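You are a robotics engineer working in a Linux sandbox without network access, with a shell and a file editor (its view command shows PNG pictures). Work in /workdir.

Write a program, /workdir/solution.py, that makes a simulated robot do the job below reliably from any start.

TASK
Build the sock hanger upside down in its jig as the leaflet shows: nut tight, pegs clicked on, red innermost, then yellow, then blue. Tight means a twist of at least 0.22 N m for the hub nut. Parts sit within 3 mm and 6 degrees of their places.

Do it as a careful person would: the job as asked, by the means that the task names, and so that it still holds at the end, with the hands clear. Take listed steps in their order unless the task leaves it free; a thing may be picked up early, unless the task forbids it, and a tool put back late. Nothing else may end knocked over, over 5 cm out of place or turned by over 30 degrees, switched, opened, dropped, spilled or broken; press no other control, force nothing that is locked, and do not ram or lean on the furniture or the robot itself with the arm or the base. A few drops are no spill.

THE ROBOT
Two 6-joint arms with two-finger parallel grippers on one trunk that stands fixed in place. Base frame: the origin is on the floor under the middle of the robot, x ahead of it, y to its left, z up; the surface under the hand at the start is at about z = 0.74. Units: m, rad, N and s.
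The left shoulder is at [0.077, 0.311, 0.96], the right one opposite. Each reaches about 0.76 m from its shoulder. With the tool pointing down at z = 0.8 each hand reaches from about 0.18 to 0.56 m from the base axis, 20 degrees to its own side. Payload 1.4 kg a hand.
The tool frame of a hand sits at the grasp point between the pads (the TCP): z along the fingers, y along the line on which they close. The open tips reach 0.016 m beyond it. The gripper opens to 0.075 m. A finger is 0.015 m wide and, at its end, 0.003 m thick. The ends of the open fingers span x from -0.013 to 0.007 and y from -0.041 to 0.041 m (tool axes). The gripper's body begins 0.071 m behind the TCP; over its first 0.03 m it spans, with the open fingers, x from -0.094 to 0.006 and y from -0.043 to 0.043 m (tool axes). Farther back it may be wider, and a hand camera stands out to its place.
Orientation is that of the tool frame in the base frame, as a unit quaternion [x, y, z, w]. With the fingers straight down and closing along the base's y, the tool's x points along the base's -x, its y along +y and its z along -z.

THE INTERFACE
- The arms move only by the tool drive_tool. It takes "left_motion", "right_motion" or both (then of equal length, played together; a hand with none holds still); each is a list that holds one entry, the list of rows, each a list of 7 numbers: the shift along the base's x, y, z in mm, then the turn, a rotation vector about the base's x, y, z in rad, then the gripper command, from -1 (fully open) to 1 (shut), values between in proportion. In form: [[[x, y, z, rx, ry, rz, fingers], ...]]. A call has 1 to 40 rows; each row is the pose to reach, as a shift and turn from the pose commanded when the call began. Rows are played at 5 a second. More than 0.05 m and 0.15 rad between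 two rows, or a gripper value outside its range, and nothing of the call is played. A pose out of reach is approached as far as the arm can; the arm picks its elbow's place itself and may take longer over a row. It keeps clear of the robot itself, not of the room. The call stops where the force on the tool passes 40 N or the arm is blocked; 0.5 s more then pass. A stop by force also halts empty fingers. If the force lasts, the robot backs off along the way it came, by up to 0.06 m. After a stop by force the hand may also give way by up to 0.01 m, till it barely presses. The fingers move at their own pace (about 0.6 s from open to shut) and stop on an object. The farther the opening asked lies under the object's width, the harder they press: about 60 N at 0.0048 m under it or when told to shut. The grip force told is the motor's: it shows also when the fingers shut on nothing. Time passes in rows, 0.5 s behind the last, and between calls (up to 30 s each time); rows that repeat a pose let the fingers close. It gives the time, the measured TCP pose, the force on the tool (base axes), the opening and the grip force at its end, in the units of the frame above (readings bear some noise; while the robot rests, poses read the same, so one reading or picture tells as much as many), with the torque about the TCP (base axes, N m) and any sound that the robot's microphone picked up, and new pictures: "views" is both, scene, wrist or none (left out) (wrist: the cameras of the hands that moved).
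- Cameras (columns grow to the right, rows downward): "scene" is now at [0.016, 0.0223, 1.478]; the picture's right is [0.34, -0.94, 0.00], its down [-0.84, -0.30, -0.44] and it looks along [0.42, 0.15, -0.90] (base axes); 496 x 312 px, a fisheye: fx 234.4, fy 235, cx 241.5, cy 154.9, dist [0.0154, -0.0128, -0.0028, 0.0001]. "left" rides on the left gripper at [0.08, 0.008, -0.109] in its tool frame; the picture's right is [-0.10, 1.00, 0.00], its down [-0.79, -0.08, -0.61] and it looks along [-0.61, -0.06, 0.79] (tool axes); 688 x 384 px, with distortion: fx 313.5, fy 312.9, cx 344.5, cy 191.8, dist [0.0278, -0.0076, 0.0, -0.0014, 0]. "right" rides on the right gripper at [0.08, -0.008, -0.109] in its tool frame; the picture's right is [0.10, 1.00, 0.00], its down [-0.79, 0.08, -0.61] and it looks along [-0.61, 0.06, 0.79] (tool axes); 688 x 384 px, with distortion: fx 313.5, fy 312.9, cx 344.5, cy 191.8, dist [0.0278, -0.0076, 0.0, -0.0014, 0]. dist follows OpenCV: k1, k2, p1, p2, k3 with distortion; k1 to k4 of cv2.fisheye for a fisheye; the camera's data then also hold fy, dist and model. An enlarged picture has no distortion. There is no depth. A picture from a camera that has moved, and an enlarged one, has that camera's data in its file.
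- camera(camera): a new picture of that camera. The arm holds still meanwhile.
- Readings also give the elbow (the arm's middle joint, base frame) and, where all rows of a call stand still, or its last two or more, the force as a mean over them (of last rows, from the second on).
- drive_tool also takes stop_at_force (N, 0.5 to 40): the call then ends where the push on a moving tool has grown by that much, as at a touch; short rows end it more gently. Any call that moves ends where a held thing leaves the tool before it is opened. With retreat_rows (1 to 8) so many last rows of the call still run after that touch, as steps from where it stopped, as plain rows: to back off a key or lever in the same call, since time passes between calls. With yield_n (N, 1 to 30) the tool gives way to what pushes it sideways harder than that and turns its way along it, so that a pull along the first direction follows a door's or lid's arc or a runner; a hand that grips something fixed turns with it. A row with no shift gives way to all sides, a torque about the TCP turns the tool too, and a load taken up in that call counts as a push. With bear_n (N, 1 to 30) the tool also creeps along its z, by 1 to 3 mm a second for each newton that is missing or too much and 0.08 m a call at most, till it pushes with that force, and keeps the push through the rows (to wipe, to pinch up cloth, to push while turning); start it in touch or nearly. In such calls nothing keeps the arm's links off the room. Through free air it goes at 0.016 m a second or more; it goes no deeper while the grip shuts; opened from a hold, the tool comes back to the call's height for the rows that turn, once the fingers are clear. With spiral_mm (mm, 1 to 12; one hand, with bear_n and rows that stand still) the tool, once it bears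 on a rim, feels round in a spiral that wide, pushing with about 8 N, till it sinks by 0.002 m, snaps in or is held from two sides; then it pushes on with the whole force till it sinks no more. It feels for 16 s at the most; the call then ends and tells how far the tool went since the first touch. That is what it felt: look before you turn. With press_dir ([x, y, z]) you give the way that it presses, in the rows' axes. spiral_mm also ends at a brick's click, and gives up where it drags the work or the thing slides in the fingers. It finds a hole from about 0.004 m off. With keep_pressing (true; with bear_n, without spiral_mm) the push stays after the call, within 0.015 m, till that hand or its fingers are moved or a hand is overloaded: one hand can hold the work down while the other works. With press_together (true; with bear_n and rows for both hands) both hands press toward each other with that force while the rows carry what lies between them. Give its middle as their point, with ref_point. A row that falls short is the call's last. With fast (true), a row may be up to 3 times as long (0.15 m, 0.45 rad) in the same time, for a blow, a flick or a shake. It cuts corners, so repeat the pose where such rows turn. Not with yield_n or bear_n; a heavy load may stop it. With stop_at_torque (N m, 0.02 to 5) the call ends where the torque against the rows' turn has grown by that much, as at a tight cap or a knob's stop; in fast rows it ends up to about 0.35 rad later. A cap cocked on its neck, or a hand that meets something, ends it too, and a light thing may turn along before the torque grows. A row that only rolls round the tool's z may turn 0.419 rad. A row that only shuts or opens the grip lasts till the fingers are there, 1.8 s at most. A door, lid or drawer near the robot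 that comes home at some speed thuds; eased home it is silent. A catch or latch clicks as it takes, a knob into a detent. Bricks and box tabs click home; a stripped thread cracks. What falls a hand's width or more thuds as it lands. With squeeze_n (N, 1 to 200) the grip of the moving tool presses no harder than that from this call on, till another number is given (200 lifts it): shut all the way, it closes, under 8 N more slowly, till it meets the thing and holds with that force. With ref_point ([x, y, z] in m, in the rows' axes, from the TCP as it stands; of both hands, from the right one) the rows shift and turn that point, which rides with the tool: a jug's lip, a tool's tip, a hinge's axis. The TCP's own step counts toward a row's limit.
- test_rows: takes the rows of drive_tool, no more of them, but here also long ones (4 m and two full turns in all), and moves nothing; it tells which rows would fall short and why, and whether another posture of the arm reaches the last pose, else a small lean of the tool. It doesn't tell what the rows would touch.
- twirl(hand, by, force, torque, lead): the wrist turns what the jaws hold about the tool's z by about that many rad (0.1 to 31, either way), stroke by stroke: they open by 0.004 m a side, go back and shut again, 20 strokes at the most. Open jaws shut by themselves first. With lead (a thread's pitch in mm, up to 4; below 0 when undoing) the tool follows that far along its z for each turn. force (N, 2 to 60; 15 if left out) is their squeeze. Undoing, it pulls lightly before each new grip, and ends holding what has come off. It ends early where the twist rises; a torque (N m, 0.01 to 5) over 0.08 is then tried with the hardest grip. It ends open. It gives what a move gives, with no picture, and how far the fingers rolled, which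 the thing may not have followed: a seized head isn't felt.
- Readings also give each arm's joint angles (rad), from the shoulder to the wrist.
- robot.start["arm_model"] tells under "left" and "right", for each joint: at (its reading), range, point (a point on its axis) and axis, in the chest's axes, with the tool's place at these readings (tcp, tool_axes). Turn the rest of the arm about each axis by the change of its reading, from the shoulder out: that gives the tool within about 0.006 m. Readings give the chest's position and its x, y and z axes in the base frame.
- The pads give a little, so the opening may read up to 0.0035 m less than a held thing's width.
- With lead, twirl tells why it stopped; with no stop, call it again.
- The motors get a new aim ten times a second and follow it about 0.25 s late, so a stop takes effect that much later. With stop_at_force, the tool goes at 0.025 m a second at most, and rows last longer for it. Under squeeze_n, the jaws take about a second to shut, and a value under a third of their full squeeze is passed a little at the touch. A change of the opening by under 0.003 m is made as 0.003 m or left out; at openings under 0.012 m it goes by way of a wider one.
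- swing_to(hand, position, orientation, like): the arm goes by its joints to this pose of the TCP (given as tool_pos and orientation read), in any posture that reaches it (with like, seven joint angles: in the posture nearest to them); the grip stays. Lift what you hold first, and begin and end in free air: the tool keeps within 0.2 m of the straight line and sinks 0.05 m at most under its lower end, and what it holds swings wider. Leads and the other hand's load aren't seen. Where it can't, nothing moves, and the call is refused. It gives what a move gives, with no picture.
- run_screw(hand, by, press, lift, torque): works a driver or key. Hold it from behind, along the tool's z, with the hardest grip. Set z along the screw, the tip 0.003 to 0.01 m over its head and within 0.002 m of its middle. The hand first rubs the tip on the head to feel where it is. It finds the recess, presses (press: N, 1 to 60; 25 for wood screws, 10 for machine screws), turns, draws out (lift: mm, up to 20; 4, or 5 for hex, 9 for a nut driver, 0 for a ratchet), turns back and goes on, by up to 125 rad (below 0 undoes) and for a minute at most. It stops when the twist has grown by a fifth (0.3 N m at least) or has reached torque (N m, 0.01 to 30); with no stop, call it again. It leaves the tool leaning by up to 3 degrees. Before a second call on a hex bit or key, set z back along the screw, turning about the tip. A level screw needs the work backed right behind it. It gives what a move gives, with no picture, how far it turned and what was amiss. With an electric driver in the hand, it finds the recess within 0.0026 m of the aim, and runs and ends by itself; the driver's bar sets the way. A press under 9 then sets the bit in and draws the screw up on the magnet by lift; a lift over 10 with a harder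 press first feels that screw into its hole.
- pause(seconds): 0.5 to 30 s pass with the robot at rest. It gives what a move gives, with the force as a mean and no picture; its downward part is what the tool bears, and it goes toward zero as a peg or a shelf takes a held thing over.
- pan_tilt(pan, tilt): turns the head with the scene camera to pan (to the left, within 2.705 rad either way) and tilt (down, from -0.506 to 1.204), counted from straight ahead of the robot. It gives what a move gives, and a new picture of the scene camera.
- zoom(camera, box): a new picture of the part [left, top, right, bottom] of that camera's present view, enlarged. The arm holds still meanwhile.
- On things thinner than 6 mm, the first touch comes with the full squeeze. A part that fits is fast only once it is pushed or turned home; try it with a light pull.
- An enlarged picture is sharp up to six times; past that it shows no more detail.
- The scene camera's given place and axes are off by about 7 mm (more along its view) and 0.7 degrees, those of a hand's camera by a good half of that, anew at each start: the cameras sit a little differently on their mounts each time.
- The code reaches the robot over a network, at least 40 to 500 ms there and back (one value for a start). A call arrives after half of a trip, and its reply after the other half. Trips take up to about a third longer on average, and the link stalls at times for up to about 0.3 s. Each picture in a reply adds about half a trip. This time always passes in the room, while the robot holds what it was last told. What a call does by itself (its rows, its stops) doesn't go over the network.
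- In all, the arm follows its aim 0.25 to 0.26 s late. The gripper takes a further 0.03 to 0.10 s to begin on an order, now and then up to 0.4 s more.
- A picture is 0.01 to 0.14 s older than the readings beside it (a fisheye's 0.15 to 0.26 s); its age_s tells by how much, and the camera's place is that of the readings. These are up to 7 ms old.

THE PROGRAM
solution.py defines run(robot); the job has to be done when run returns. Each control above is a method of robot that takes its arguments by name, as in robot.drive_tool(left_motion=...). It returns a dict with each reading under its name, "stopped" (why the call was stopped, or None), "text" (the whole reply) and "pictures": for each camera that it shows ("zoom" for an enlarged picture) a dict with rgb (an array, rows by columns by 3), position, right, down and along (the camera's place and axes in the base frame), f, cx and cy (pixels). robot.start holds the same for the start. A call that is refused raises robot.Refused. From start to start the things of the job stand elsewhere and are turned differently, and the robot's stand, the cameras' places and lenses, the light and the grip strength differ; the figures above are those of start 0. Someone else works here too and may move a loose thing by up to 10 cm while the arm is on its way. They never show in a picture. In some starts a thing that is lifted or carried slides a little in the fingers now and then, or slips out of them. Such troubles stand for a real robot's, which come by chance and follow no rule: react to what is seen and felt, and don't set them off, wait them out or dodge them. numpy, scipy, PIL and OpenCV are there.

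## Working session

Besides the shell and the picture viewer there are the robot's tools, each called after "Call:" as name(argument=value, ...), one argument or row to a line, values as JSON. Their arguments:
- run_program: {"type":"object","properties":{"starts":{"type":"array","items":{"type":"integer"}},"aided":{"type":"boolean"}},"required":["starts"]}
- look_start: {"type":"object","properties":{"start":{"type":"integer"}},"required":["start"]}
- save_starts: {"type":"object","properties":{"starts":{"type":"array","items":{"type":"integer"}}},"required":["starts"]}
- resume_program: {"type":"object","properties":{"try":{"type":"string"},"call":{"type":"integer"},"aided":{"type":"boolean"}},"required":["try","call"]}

Start 0 reads:
clock: 0.0
left_tool_pos: [0.2682, 0.4566, 0.9938]
left_orientation: [-0.005, 1.0, 0.002, 0.003]
left_force: [0.2, 0.3, 0.4]
left_wrist_torque: [0.0, -0.01, -0.01]
left_opening: 0.075
left_finger_force: 0.1
left_joint angles: [-0.557, 0.089, 0.0, 1.676, 1.37, 1.573, -0.546]
left_elbow: [0.097, 0.3231, 1.2229]
right_tool_pos: [0.2526, -0.4632, 1.0327]
right_orientation: [0.006, 1.0, -0.009, 0.0]
right_force: [0.3, 0.2, 0.2]
right_wrist_torque: [0.01, 0.01, -0.02]
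right_opening: 0.075
right_finger_force: 0.1
right_joint angles: [-0.595, 0.068, 0.0, 1.546, 1.518, 1.587, -0.585]
right_elbow: [0.091, -0.321, 1.2231]
chest position: [-0.0001, 0.0, 0.9599]
chest axes: [[1.0, -0.0004, 0.0], [0.0004, 1.0, 0.0], [0.0, 0.0, 1.0]]
head pan, tilt: [0.346, 1.112]
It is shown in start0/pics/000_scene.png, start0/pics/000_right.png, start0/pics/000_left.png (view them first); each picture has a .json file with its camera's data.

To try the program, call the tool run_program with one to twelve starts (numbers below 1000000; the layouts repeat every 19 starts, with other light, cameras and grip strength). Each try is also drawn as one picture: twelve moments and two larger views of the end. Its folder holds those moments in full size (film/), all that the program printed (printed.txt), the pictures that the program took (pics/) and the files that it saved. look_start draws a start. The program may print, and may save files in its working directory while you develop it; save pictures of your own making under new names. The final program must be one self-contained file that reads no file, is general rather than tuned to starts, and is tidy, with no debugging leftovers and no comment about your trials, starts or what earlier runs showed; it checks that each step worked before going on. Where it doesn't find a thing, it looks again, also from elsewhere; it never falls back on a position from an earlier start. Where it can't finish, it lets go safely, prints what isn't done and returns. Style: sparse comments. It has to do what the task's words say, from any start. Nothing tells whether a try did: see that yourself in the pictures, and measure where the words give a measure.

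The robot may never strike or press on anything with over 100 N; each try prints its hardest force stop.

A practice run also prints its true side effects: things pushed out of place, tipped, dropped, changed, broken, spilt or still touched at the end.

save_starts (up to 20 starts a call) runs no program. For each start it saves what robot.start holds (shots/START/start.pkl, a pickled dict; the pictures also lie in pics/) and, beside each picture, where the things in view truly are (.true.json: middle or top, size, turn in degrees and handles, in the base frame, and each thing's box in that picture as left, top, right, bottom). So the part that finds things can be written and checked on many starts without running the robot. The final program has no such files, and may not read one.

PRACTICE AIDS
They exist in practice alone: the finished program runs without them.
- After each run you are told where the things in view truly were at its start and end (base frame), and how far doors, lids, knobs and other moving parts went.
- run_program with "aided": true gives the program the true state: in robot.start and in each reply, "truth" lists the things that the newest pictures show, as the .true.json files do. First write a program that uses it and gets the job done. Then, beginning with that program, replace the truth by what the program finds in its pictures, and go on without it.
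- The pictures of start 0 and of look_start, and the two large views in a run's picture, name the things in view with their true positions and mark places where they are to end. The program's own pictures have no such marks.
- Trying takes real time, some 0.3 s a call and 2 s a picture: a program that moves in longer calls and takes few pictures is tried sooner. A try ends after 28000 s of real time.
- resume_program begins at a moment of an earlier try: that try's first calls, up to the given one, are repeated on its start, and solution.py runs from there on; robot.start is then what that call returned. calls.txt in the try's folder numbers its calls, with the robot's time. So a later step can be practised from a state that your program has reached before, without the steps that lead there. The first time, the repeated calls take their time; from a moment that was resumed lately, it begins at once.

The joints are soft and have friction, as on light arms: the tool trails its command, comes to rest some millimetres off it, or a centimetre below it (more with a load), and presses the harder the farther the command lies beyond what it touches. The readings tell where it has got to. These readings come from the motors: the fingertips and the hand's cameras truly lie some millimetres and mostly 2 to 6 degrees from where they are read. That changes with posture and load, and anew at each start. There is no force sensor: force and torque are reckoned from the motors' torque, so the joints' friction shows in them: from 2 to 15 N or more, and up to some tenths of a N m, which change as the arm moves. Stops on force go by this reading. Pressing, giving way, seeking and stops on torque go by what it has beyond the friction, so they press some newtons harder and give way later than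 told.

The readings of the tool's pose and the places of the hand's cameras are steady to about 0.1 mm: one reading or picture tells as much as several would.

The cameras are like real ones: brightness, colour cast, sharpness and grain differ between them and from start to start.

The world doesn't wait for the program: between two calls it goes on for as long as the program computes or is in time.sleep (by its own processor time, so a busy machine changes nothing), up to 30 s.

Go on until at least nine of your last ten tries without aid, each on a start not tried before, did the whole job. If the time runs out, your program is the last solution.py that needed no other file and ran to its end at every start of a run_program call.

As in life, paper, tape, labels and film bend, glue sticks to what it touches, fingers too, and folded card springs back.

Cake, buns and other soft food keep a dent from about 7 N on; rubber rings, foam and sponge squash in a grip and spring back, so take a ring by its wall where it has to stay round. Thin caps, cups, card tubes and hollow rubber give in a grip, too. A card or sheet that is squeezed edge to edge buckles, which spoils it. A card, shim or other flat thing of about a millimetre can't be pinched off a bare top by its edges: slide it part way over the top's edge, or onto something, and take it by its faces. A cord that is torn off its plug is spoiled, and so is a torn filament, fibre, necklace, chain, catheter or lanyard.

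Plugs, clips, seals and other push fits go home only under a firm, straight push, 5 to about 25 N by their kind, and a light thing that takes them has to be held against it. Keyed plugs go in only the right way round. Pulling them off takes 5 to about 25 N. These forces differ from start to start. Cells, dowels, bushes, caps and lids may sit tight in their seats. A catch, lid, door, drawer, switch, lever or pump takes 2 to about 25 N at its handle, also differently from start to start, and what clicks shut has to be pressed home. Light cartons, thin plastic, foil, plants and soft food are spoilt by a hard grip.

```bash
cd /workdir; ls -laR . | head -50; cat start0/pics/*.json; nproc; free -g; python3 -c "import cv2, numpy, scipy; print(cv2.__version__, numpy.__version__, scipy.__version__)"
```

```text
.:
total 16
drwxr-xr-x  4 agent agent 4096 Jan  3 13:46 .
drwxr-xr-x 22 root  root  4096 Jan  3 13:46 ..
drwxr-xr-x  2 agent agent 4096 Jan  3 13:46 pics
drwxr-xr-x  3 agent agent 4096 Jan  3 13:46 start0

./pics:
total 8
drwxr-xr-x 2 agent agent 4096 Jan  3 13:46 .
drwxr-xr-x 4 agent agent 4096 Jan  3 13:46 ..

./start0:
total 12
drwxr-xr-x 3 agent agent 4096 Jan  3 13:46 .
drwxr-xr-x 4 agent agent 4096 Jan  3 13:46 ..
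drwxr-xr-x 2 agent agent 4096 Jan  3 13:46 pics

./start0/pics:
total 1028
drwxr-xr-x 2 agent agent   4096 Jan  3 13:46 .
drwxr-xr-x 3 agent agent   4096 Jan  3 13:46 ..
-rw-r--r-- 1 agent agent    271 Jan  1  1970 000_left.json
-rw-r--r-- 1 agent agent 395754 Jan  1  1970 000_left.png
-rw-r--r-- 1 agent agent    276 Jan  1  1970 000_right.json
-rw-r--r-- 1 agent agent 354167 Jan  1  1970 000_right.png
-rw-r--r-- 1 agent agent    270 Jan  1  1970 000_scene.json
-rw-r--r-- 1 agent agent 276634 Jan  1  1970 000_scene.png
{"position": [0.188, 0.462, 1.1032], "right": [0.0871, 0.9962, 0.0035], "down": [0.7839, -0.0707, 0.6169], "along": [0.6148, -0.051, -0.787], "f": 313.5, "cx": 344.5, "cy": 191.8, "fy": 312.9, "dist": [0.0278, -0.0076, 0.0, -0.0014, 0], "model": "radial", "age_s": 0.109}{"position": [0.1713, -0.4681, 1.1426], "right": [-0.0849, 0.9962, -0.0197], "down": [0.7876, 0.0793, 0.6111], "along": [0.6103, 0.0363, -0.7913], "f": 313.5, "cx": 344.5, "cy": 191.8, "fy": 312.9, "dist": [0.0278, -0.0076, 0.0, -0.0014, 0], "model": "radial", "age_s": 0.121}{"position": [0.016, 0.0223, 1.478], "right": [0.339, -0.9408, 0.0], "down": [-0.8435, -0.304, -0.4429], "along": [0.4167, 0.1502, -0.8966], "f": 234.4, "cx": 241.5, "cy": 154.9, "fy": 235.0, "dist": [0.0154, -0.0128, -0.0028, 0.0001], "model": "fisheye", "age_s": 0.19}2
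               total        used        free      shared  buff/cache   available
Mem:               3           0           3           0           0           3
Swap:              0           0           0
4.12.0 2.3.5 1.16.1
```

View /workdir/start0/pics/000_scene.png

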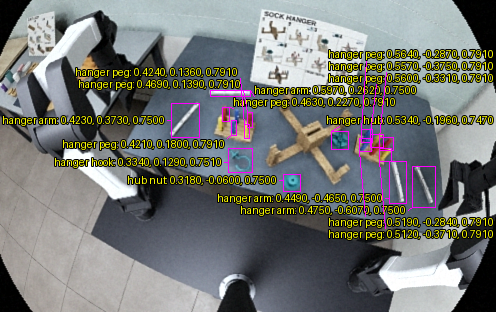

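View /workdir/start0/pics/000_left.png

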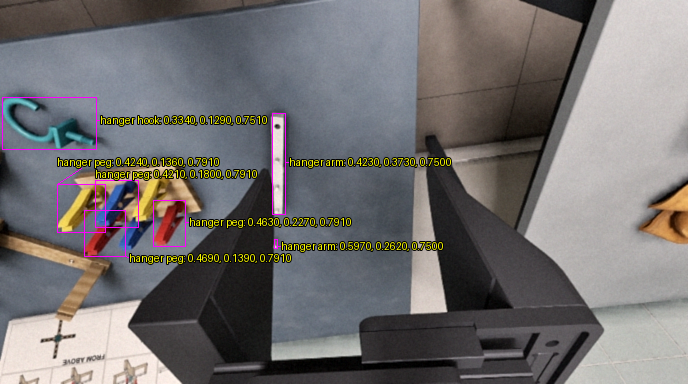

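View /workdir/start0/pics/000_right.png

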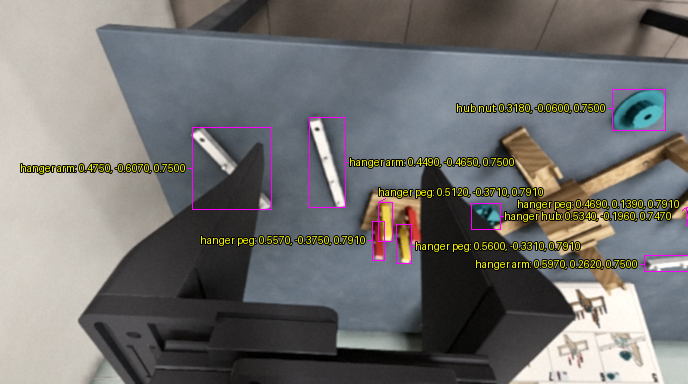

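Call:
save_starts(
  starts=[0,1,2,3,4,5,6,7,8,9,10,11,12,13,14,15,16,17,18],
)

```text
shots/0: start.pkl, pics/000_scene.true.json, pics/000_right.true.json, pics/000_left.true.json
shots/1: start.pkl, pics/000_scene.true.json, pics/000_right.true.json, pics/000_left.true.json
shots/2: start.pkl, pics/000_scene.true.json, pics/000_right.true.json, pics/000_left.true.json
shots/3: start.pkl, pics/000_scene.true.json, pics/000_right.true.json, pics/000_left.true.json
shots/4: start.pkl, pics/000_scene.true.json, pics/000_right.true.json, pics/000_left.true.json
shots/5: start.pkl, pics/000_scene.true.json, pics/000_right.true.json, pics/000_left.true.json
shots/6: start.pkl, pics/000_scene.true.json, pics/000_right.true.json, pics/000_left.true.json
shots/7: start.pkl, pics/000_scene.true.json, pics/000_right.true.json, pics/000_left.true.json
shots/8: start.pkl, pics/000_scene.true.json, pics/000_right.true.json, pics/000_left.true.json
shots/9: start.pkl, pics/000_scene.true.json, pics/000_right.true.json, pics/000_left.true.json
shots/10: start.pkl, pics/000_scene.true.json, pics/000_right.true.json, pics/000_left.true.json
shots/11: start.pkl, pics/000_scene.true.json, pics/000_right.true.json, pics/000_left.true.json
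shots/12: start.pkl, pics/000_scene.true.json, pics/000_right.true.json, pics/000_left.true.json
shots/13: start.pkl, pics/000_scene.true.json, pics/000_right.true.json, pics/000_left.true.json
shots/14: start.pkl, pics/000_scene.true.json, pics/000_right.true.json, pics/000_left.true.json
shots/15: start.pkl, pics/000_scene.true.json, pics/000_right.true.json, pics/000_left.true.json
shots/16: start.pkl, pics/000_scene.true.json, pics/000_right.true.json, pics/000_left.true.json
shots/17: start.pkl, pics/000_scene.true.json, pics/000_right.true.json, pics/000_left.true.json
shots/18: start.pkl, pics/000_scene.true.json, pics/000_right.true.json, pics/000_left.true.json
```

Call:
look_start(
  start=1,
)

```text
clock: 0.0
left_tool_pos: [0.3068, 0.2515, 0.9942]
left_orientation: [0.003, 1.0, 0.005, 0.002]
left_force: [-0.6, 0.4, 0.1]
left_wrist_torque: [0.01, 0.01, -0.01]
left_opening: 0.075
left_finger_force: 0.0
left_joint angles: [0.171, 0.086, 0.0, 1.679, 1.375, 1.58, 0.164]
left_elbow: [0.1019, 0.2929, 1.223]
right_tool_pos: [0.2927, -0.4175, 1.0144]
right_orientation: [0.005, 1.0, -0.002, -0.005]
right_force: [0.0, 0.6, 0.3]
right_wrist_torque: [0.0, 0.04, -0.06]
right_opening: 0.075
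right_finger_force: 0.0
right_joint angles: [-0.4, 0.124, 0.0, 1.559, 1.468, 1.578, -0.389]
right_elbow: [0.1082, -0.3202, 1.222]
chest position: [0.0, -0.0001, 0.96]
chest axes: [[1.0, 0.0, 0.0], [0.0, 1.0, 0.0], [0.0, 0.0, 1.0]]
head pan, tilt: [0.239, 0.716]
pictures: runs/002_start1/pics/000_scene.png, runs/002_start1/pics/000_right.png, runs/002_start1/pics/000_left.png
```

```bash
cd /workdir; ls shots/0 shots/0/pics; cat shots/0/pics/000_scene.true.json; python3 -c "
import pickle
d=pickle.load(open('shots/0/start.pkl','rb'))
for k,v in d.items():
    if k=='pictures':
        for c,p in v.items(): print(c,{a:(b if a!='rgb' else b.shape) for a,b in p.items()})
    else: print(k,':',v)
"
```

```text
shots/0:
pics
start.pkl

shots/0/pics:
000_left.json
000_left.png
000_left.true.json
000_right.json
000_right.png
000_right.true.json
000_scene.json
000_scene.png
000_scene.true.json
{"time_s": 0.0, "things": [{"name": "hanger hook", "centre": [0.334, 0.129, 0.751], "size": [0.057, 0.028, 0.096], "yaw": -25.0, "tilt": 80, "foot_top_z": [0.729, 0.773], "box": [228, 148, 252, 172]}, {"name": "hanger hub", "centre": [0.534, -0.196, 0.747], "size": [0.062, 0.062, 0.015], "yaw": -2.0, "tilt": 0, "foot_top_z": [0.74, 0.755], "box": [331, 131, 348, 149]}, {"name": "hanger arm", "centre": [0.597, 0.262, 0.75], "size": [0.16, 0.014, 0.021], "yaw": -72.0, "tilt": 0, "foot_top_z": [0.74, 0.761], "box": [210, 90, 250, 96]}, {"name": "hanger arm", "centre": [0.449, -0.465, 0.75], "size": [0.16, 0.014, 0.021], "yaw": 19.0, "tilt": 0, "foot_top_z": [0.74, 0.761], "box": [389, 161, 406, 203]}, {"name": "hanger arm", "centre": [0.423, 0.373, 0.75], "size": [0.16, 0.014, 0.021], "yaw": -12.0, "tilt": 0, "foot_top_z": [0.74, 0.761], "box": [171, 103, 199, 137]}, {"name": "hanger arm", "centre":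 [0.475, -0.607, 0.75], "size": [0.16, 0.014, 0.021], "yaw": 34.0, "tilt": 0, "foot_top_z": [0.74, 0.761], "box": [412, 166, 435, 207]}, {"name": "hub nut", "centre": [0.318, -0.06, 0.75], "size": [0.056, 0.056, 0.02], "yaw": 170.0, "tilt": 0, "foot_top_z": [0.74, 0.76], "box": [283, 174, 300, 191]}, {"name": "hanger peg", "centre": [0.463, 0.227, 0.791], "size": [0.025, 0.014, 0.074], "yaw": 4.0, "tilt": 0, "foot_top_z": [0.754, 0.828], "box": [222, 107, 229, 121]}, {"name": "hanger peg", "centre": [0.56, -0.331, 0.791], "size": [0.025, 0.014, 0.074], "yaw": -5.0, "tilt": 0, "foot_top_z": [0.754, 0.828], "box": [370, 134, 383, 147]}, {"name": "hanger peg", "centre": [0.519, -0.284, 0.791], "size": [0.025, 0.014, 0.074], "yaw": -5.0, "tilt": 0, "foot_top_z": [0.754, 0.828], "box": [359, 138, 371, 151]}, {"name": "hanger peg", "centre": [0.469, 0.139, 0.791], "size": [0.025, 0.014, 0.074], "yaw": 4.0, "tilt": 0, "foot_top_z": [0.754, 0.828], "box": [247, 112, 252, 127]}, {"name": "hanger peg", "centre": [0.512, -0.371, 0.791], "size": [0.025, 0.014, 0.074], "yaw": -5.0, "tilt": 0, "foot_top_z": [0.754, 0.828], "box": [379, 148, 391, 161]}, {"name": "hanger peg", "centre": [0.421, 0.18, 0.791], "size": [0.025, 0.014, 0.074], "yaw": 4.0, "tilt": 0, "foot_top_z": [0.754, 0.828], "box": [231, 120, 236, 135]}, {"name": "hanger peg", "centre": [0.557, -0.375, 0.791], "size": [0.025, 0.014, 0.074], "yaw": -5.0, "tilt": 0, "foot_top_z": [0.754, 0.828], "box": [379, 137, 393, 150]}, {"name": "hanger peg", "centre": [0.424, 0.136, 0.791], "size": [0.025, 0.014, 0.074], "yaw": 4.0, "tilt": 0, "foot_top_z": [0.754, 0.828], "box": [244, 124, 249, 138]}, {"name": "hanger peg", "centre": [0.564, -0.287, 0.791], "size": [0.025, 0.014, 0.074], "yaw": -5.0, "tilt": 0, "foot_top_z": [0.754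, 0.828], "box": [361, 129, 372, 142]}]}stopped : None
text : clock: 0.0
left_tool_pos: [0.2682, 0.4566, 0.9938]
left_orientation: [-0.005, 1.0, 0.002, 0.003]
left_force: [0.2, 0.3, 0.4]
left_wrist_torque: [0.0, -0.01, -0.01]
left_opening: 0.075
left_finger_force: 0.1
left_joint angles: [-0.557, 0.089, 0.0, 1.676, 1.37, 1.573, -0.546]
left_elbow: [0.097, 0.3231, 1.2229]
right_tool_pos: [0.2526, -0.4632, 1.0327]
right_orientation: [0.006, 1.0, -0.009, 0.0]
right_force: [0.3, 0.2, 0.2]
right_wrist_torque: [0.01, 0.01, -0.02]
right_opening: 0.075
right_finger_force: 0.1
right_joint angles: [-0.595, 0.068, 0.0, 1.546, 1.518, 1.587, -0.585]
right_elbow: [0.091, -0.321, 1.2231]
chest position: [-0.0001, 0.0, 0.9599]
chest axes: [[1.0, -0.0004, 0.0], [0.0004, 1.0, 0.0], [0.0, 0.0, 1.0]]
head pan, tilt: [0.346, 1.112]
clock : 0.0
left_tool_pos : [0.2682, 0.4566, 0.9938]
left_orientation : [-0.005, 1.0, 0.002, 0.003]
left_force : [0.2, 0.3, 0.4]
left_wrist_torque : [0.0, -0.01, -0.01]
left_opening : 0.075
left_finger_force : 0.1
left_joint angles : [-0.557, 0.089, 0.0, 1.676, 1.37, 1.573, -0.546]
left_elbow : [0.097, 0.3231, 1.2229]
right_tool_pos : [0.2526, -0.4632, 1.0327]
right_orientation : [0.006, 1.0, -0.009, 0.0]
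right_force : [0.3, 0.2, 0.2]
right_wrist_torque : [0.01, 0.01, -0.02]
right_opening : 0.075
right_finger_force : 0.1
right_joint angles : [-0.595, 0.068, 0.0, 1.546, 1.518, 1.587, -0.585]
right_elbow : [0.091, -0.321, 1.2231]
chest position : [-0.0001, 0.0, 0.9599]
chest axes : [[1.0, -0.0004, 0.0], [0.0004, 1.0, 0.0], [0.0, 0.0, 1.0]]
head pan, tilt : [0.346, 1.112]
scene {'position': array([0.016 , 0.0223, 1.478 ]), 'right': array([ 0.339 , -0.9408,  0.    ]), 'down': array([-0.8435, -0.304 , -0.4429]), 'along': array([ 0.4167,  0.1502, -0.8966]), 'f': 234.4, 'cx': 241.5, 'cy': 154.9, 'fy': 235.0, 'dist': array([ 0.0154, -0.0128, -0.0028,  0.0001]), 'model': 'fisheye', 'age_s': 0.19, 'rgb': (312, 496, 3)}
right {'position': array([ 0.1713, -0.4681,  1.1426]), 'right': array([-0.0849,  0.9962, -0.0197]), 'down': array([0.7876, 0.0793, 0.6111]), 'along': array([ 0.6103,  0.0363, -0.7913]), 'f': 313.5, 'cx': 344.5, 'cy': 191.8, 'fy': 312.9, 'dist': array([ 0.0278, -0.0076,  0.    , -0.0014,  0.    ]), 'model': 'radial', 'age_s': 0.121, 'rgb': (384, 688, 3)}
left {'position': array([0.188 , 0.462 , 1.1032]), 'right': array([0.0871, 0.9962, 0.0035]), 'down': array([ 0.7839, -0.0707,  0.6169]), 'along': array([ 0.6148, -0.051 , -0.787 ]), 'f': 313.5, 'cx': 344.5, 'cy': 191.8, 'fy': 312.9, 'dist': array([ 0.0278, -0.0076,  0.    , -0.0014,  0.    ]), 'model': 'radial', 'age_s': 0.109, 'rgb': (384, 688, 3)}
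arm_model : {'left': {'at': [-0.55728, 0.08936, 0.0, 1.67604, 1.36939, 1.57237, -0.54576], 'range': [[-2.58309, 3.01942], [-1.53589, 2.05949], [0.0, 0.0], [0.03491, 3.05433], [-1.53589, 1.53589], [0.03491, 3.10669], [-2.05949, 2.05949]], 'point': [[0.06, 0.3, -0.0409], [0.077, 0.3106, 0.0], [0.077, 0.3106, 0.0], [0.097, 0.323, 0.2629], [0.3108, 0.4563, 0.2745], [0.3447, 0.4775, 0.2007], [0.3114, 0.4567, 0.1652]], 'axis': [[0.0, 0.0, -1.0], [-0.5289, 0.8487, 0.0], [0.0, 0.0, 0.0], [-0.5289, 0.8487, 0.0], [-0.5289, 0.8487, 0.0], [0.8487, 0.5289, 0.0068], [-0.0049, -0.005, 1.0]], 'slides': [False, False, False, False, False, False, False], 'tcp': [0.268, 0.4569, 0.0339], 'tool_axes': [[-0.9999, -0.0116, -0.005], [-0.0117, 0.9999, 0.0049], [0.0049, 0.005, -1.0]]}, 'right': {'at': [-0.59586, 0.06807, 0.0, 1.54601, 1.51791, 1.58633, -0.58434], 'range': [[-2.58309, 3.01942], [-1.53589, 2.05949], [0.0, 0.0], [0.03491, 3.05433], [-1.53589, 1.53589], [0.03491, 3.10669], [-2.05949, 2.05949]], 'point': [[0.06, -0.3, -0.0409], [0.0766, -0.3112, 0.0], [0.0766, -0.3112, 0.0], [0.0914, -0.3213, 0.2634], [0.2962, -0.4601, 0.3127], [0.3295, -0.4827, 0.2391], [0.2967, -0.4612, 0.2034]], 'axis': [[0.0, 0.0, 1.0], [0.5611, 0.8277, 0.0], [0.0, 0.0, 0.0], [0.5611, 0.8277, 0.0], [0.5611, 0.8277, 0.0], [-0.8277, 0.5611, -0.0095], [-0.0008, -0.0182, -0.9998]], 'slides': [False, False, False, False, False, False, False], 'tcp': [0.2526, -0.463, 0.0725], 'tool_axes': [[-0.9999, 0.0116, 0.0006], [0.0116, 0.9998, -0.0182], [-0.0008, -0.0182, -0.9998]]}}
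```

View /workdir/runs/002_start1/pics/000_scene.png

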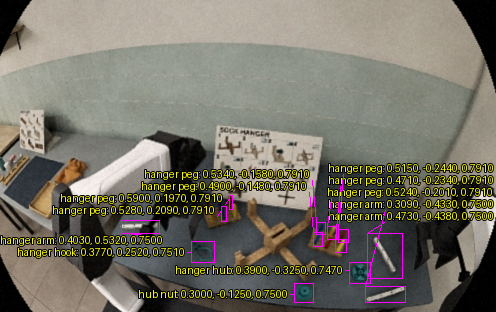

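```bash
cd /workdir; cat > solution.py <<'EOF'
import numpy as np
def run(robot):
    r = robot.pan_tilt(pan=0.0, tilt=0.85)
    print(r['text'])
    for box in ([180,70,320,160],[190,75,270,125],[240,75,320,125],[190,110,270,160],[240,110,320,160],[180,140,320,230],[100,140,200,220],[290,130,390,220]):
        r = robot.zoom(camera='scene', box=box)
        p = r['pictures']['zoom']
        print({a:(b if a!='rgb' else b.shape) for a,b in p.items()})
    print(r['text'])
EOF
```

```text
(no output)
```

Call:
run_program(
  starts=[0],
  aided=true,
)

```text
start 0: the program ran to its end; ended at 4 s after 9 calls; force stops 0; side effects: none; picture: runs/003_start0/film.png
truly, at the start (base frame, m): hanger hook middle [0.334, 0.129, 0.751], turned -25.0 degrees; hanger hub middle [0.534, -0.196, 0.747], turned -2.0 degrees; hanger arm middle [0.597, 0.262, 0.75], turned -72.0 degrees; hanger arm middle [0.449, -0.465, 0.75], turned 19.0 degrees; hanger arm middle [0.423, 0.373, 0.75], turned -12.0 degrees; hanger arm middle [0.475, -0.607, 0.75], turned 34.0 degrees; hub nut middle [0.318, -0.06, 0.75], turned 170.0 degrees; hanger peg middle [0.463, 0.227, 0.791], turned 4.0 degrees; hanger peg middle [0.56, -0.331, 0.791], turned -5.0 degrees; hanger peg middle [0.519, -0.284, 0.791], turned -5.0 degrees; hanger peg middle [0.469, 0.139, 0.791], turned 4.0 degrees; hanger peg middle [0.512, -0.371, 0.791], turned -5.0 degrees; hanger peg middle [0.421, 0.18, 0.791], turned 4.0 degrees; hanger peg middle [0.557, -0.375, 0.791], turned -5.0 degrees; hanger peg middle [0.424, 0.136, 0.791], turned 4.0 degrees; hanger peg middle [0.564, -0.287, 0.791], turned -5.0 degrees
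truly, at the end (base frame, m): hanger hook middle [0.334, 0.129, 0.751], turned -25.0 degrees; hanger hub middle [0.534, -0.196, 0.747], turned -2.0 degrees; hanger arm middle [0.597, 0.262, 0.75], turned -72.0 degrees; hanger arm middle [0.449, -0.465, 0.75], turned 19.0 degrees; hanger arm middle [0.423, 0.373, 0.75], turned -12.0 degrees; hanger arm middle [0.475, -0.607, 0.75], turned 34.0 degrees; hub nut middle [0.318, -0.06, 0.75], turned 170.0 degrees; hanger peg middle [0.463, 0.227, 0.791], turned 4.0 degrees; hanger peg middle [0.56, -0.331, 0.791], turned -5.0 degrees; hanger peg middle [0.519, -0.284, 0.791], turned -5.0 degrees; hanger peg middle [0.469, 0.139, 0.791], turned 4.0 degrees; hanger peg middle [0.512, -0.371, 0.791], turned -5.0 degrees; hanger peg middle [0.421, 0.18, 0.791], turned 4.0 degrees; hanger peg middle [0.557, -0.375, 0.791], turned -5.0 degrees; hanger peg middle [0.424, 0.136, 0.791], turned 4.0 degrees; hanger peg middle [0.564, -0.287, 0.791], turned -5.0 degrees
ght_finger_force: 0.0
right_joint angles: [-0.595, 0.068, 0.0, 1.546, 1.518, 1.587, -0.585]
right_elbow: [0.091, -0.321, 1.2231]
chest position: [-0.0001, 0.0, 0.9599]
chest axes: [[1.0, 0.0, 0.0], [0.0, 1.0, 0.0], [0.0, 0.0, 1.0]]
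head pan, tilt: [0.0, 0.852]
{'position': array([0.0375, 0.    , 1.4976]), 'right': array([ 2.e-04, -1.e+00,  0.e+00]), 'down': array([-7.520e-01, -2.000e-04, -6.591e-01]), 'along': array([ 6.591e-01,  1.000e-04, -7.520e-01]), 'f': 770.3, 'cx': 215.8, 'cy': 390.4, 'age_s': 0.197, 'rgb': (496, 496, 3)}
{'position': array([0.0375, 0.    , 1.4976]), 'right': array([ 2.e-04, -1.e+00,  0.e+00]), 'down': array([-7.520e-01, -2.000e-04, -6.591e-01]), 'along': array([ 6.591e-01,  1.000e-04, -7.520e-01]), 'f': 1381.2, 'cx': 320.7, 'cy': 584.2, 'age_s': 0.198, 'rgb': (496, 496, 3)}
{'position': array([0.0375, 0.    , 1.4976]), 'right': array([ 2.e-04, -1.e+00,  0.e+00]), 'down': array([-7.520e-01, -2.000e-04, -6.591e-01]), 'along': array([ 6.591e-01,  1.000e-04, -7.520e-01]), 'f': 1345.7, 'cx': 8.9, 'cy': 581.1, 'age_s': 0.189, 'rgb': (496, 496, 3)}
{'position': array([0.0375, 0.    , 1.4976]), 'right': array([ 2.e-04, -1.e+00,  0.e+00]), 'down': array([-7.520e-01, -2.000e-04, -6.591e-01]), 'along': array([ 6.591e-01,  1.000e-04, -7.520e-01]), 'f': 1421.0, 'cx': 320.4, 'cy': 372.0, 'age_s': 0.166, 'rgb': (496, 496, 3)}
{'position': array([0.0375, 0.    , 1.4976]), 'right': array([ 2.e-04, -1.e+00,  0.e+00]), 'down': array([-7.520e-01, -2.000e-04, -6.591e-01]), 'along': array([ 6.591e-01,  1.000e-04, -7.520e-01]), 'f': 1383.4, 'cx': 9.1, 'cy': 371.0, 'age_s': 0.177, 'rgb': (496, 496, 3)}
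{'position': array([0.0375, 0.    , 1.4976]), 'right': array([ 2.e-04, -1.e+00,  0.e+00]), 'down': array([-7.520e-01, -2.000e-04, -6.591e-01]), 'along': array([ 6.591e-01,  1.000e-04, -7.520e-01]), 'f': 777.7, 'cx': 215.7, 'cy': 139.9, 'age_s': 0.174, 'rgb': (496, 496, 3)}
{'position': array([0.0375, 0.    , 1.4976]), 'right': array([ 2.e-04, -1.e+00,  0.e+00]), 'down': array([-7.520e-01, -2.000e-04, -6.591e-01]), 'along': array([ 6.591e-01,  1.000e-04, -7.520e-01]), 'f': 938.8, 'cx': 664.1, 'cy': 129.1, 'age_s': 0.179, 'rgb': (496, 496, 3)}
{'position': array([0.0375, 0.    , 1.4976]), 'right': array([ 2.e-04, -1.e+00,  0.e+00]), 'down': array([-7.520e-01, -2.000e-04, -6.591e-01]), 'along': array([ 6.591e-01,  1.000e-04, -7.520e-01]), 'f': 911.9, 'cx': -192.2, 'cy': 153.3, 'age_s': 0.179, 'rgb': (496, 496, 3)}
3.89 times; it has an f, cx and cy of its own
```

```bash
cd /workdir; ls -R runs/003_start0; cat runs/003_start0/calls.txt; cat > mont.py <<'EOF'
import sys, cv2, numpy as np
def mont(files, out, cols=2, scale=1.0):
    ims=[cv2.imread(f) for f in files]
    ims=[cv2.resize(i,None,fx=scale,fy=scale,interpolation=cv2.INTER_CUBIC if scale>1 else cv2.INTER_AREA) for i in ims]
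    h=max(i.shape[0] for i in ims); w=max(i.shape[1] for i in ims)
    rows=(len(ims)+cols-1)//cols
    M=np.zeros((rows*h,cols*w,3),np.uint8)
    for k,i in enumerate(ims):
        r,c=divmod(k,cols); M[r*h:r*h+i.shape[0],c*w:c*w+i.shape[1]]=i
        cv2.putText(M,files[k].split('/')[-1][:-4],(c*w+3,r*h+14),0,0.45,(0,255,255),1)
    cv2.imwrite(out,M)
if __name__=='__main__':
    mont(sys.argv[4:],sys.argv[1],int(sys.argv[2]),float(sys.argv[3]))
EOF
mkdir -p v; python3 mont.py v/a.png 2 1.5 runs/003_start0/pics/00[3-6]_zoom*.png; ls runs/003_start0/pics
```

```text
runs/003_start0:
calls.txt
film
film.png
pics
printed.txt
solution.py

runs/003_start0/film:
00_0s.png
01_0s.png
02_0s.png
03_1s.png
04_1s.png
05_1s.png
06_1s.png
07_1s.png
08_1s.png
09_4s.png
10_4s.png
11_4s.png

runs/003_start0/pics:
000_left.json
000_left.png
000_right.json
000_right.png
000_scene.json
000_scene.png
001_scene.json
001_scene.png
002_zoom.json
002_zoom.png
003_zoom.json
003_zoom.png
004_zoom.json
004_zoom.png
005_zoom.json
005_zoom.png
006_zoom.json
006_zoom.png
007_zoom.json
007_zoom.png
008_zoom.json
008_zoom.png
009_zoom.json
009_zoom.png
1 1.4 s pan_tilt
2 1.7 s zoom
3 2.0 s zoom
4 2.3 s zoom
5 2.6 s zoom
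6 2.9 s zoom
7 3.2 s zoom
8 3.6 s zoom
9 3.9 s zoom
000_left.json
000_left.png
000_right.json
000_right.png
000_scene.json
000_scene.png
001_scene.json
001_scene.png
002_zoom.json
002_zoom.png
003_zoom.json
003_zoom.png
004_zoom.json
004_zoom.png
005_zoom.json
005_zoom.png
006_zoom.json
006_zoom.png
007_zoom.json
007_zoom.png
008_zoom.json
008_zoom.png
009_zoom.json
009_zoom.png
```

View /workdir/v/a.png

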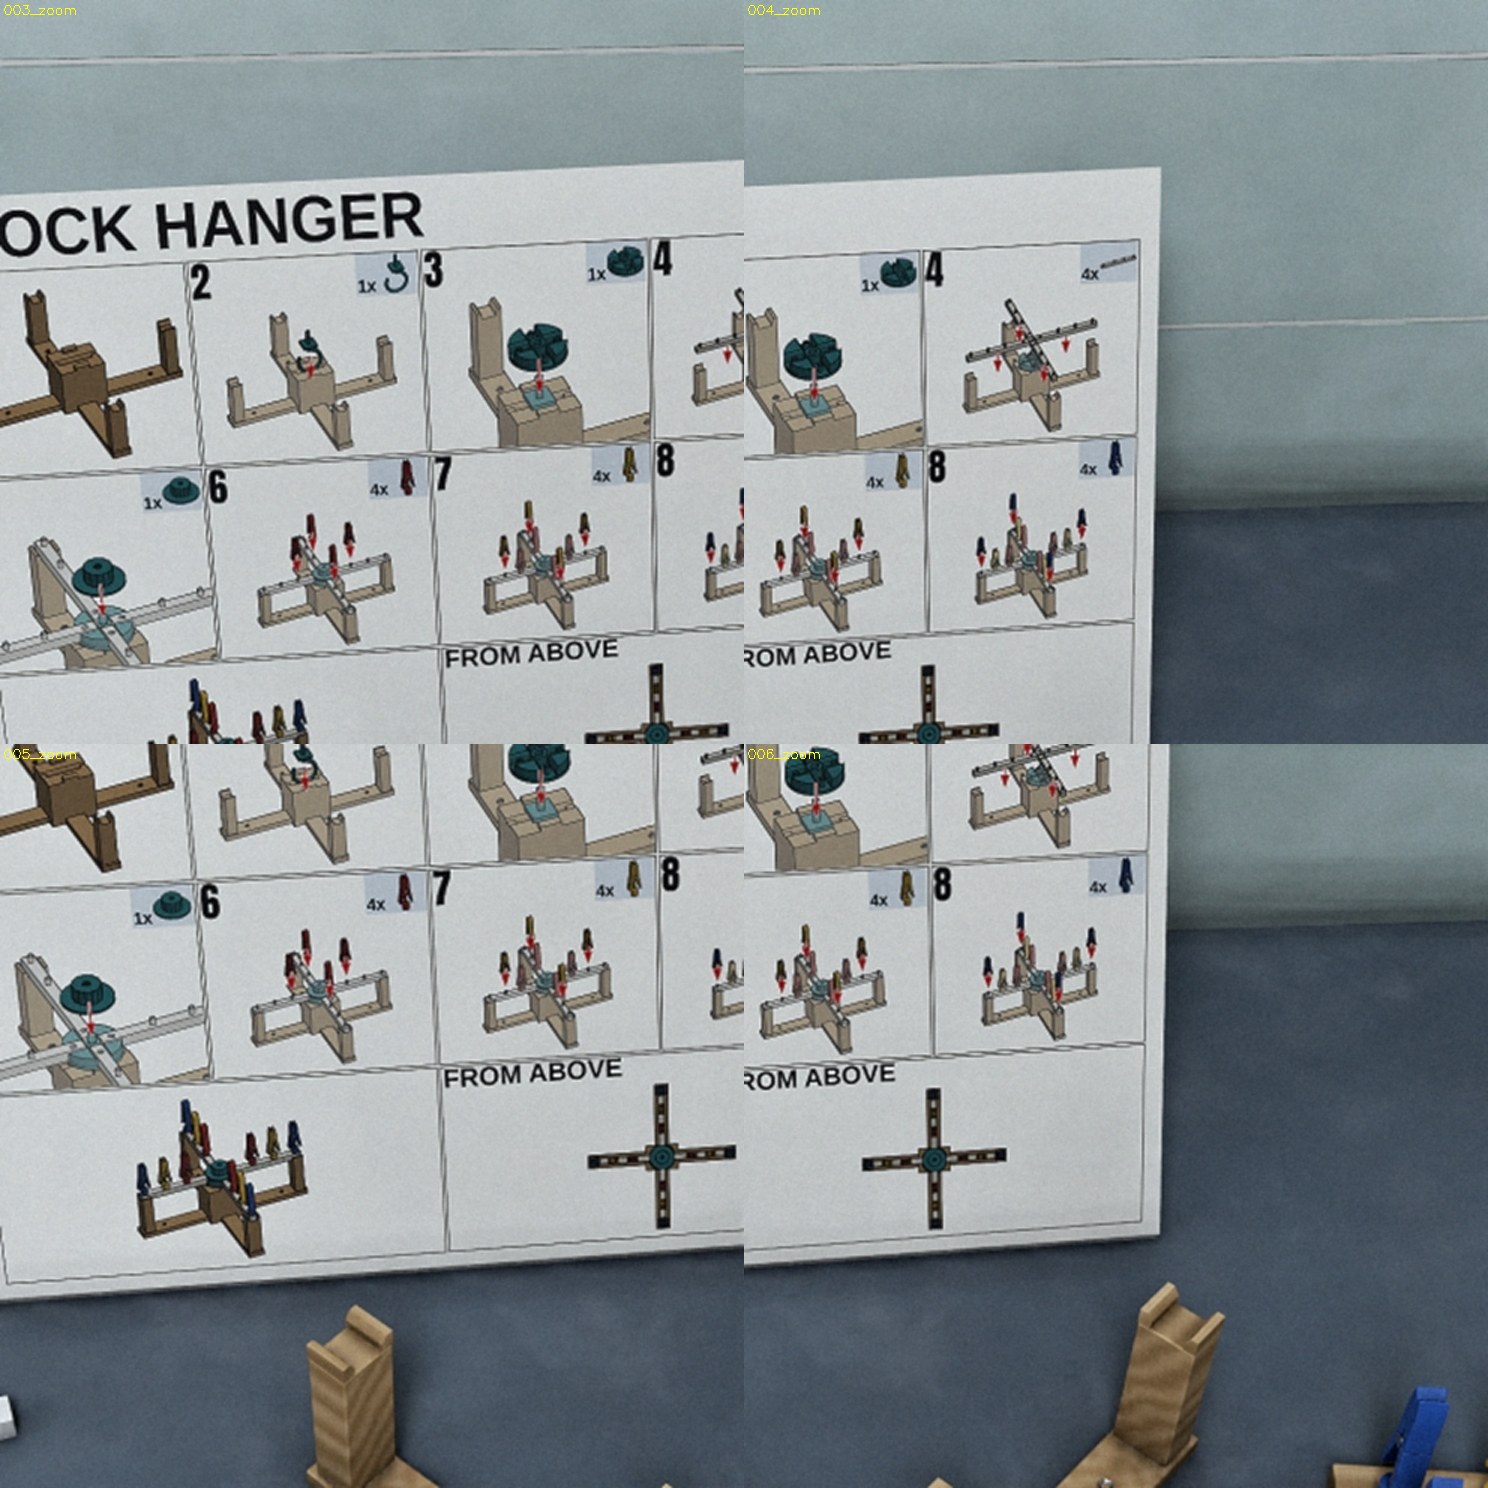

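```bash
cd /workdir; python3 mont.py v/b.png 2 1.5 runs/003_start0/pics/00[2789]_zoom*.png
```

```text
(no output)
```

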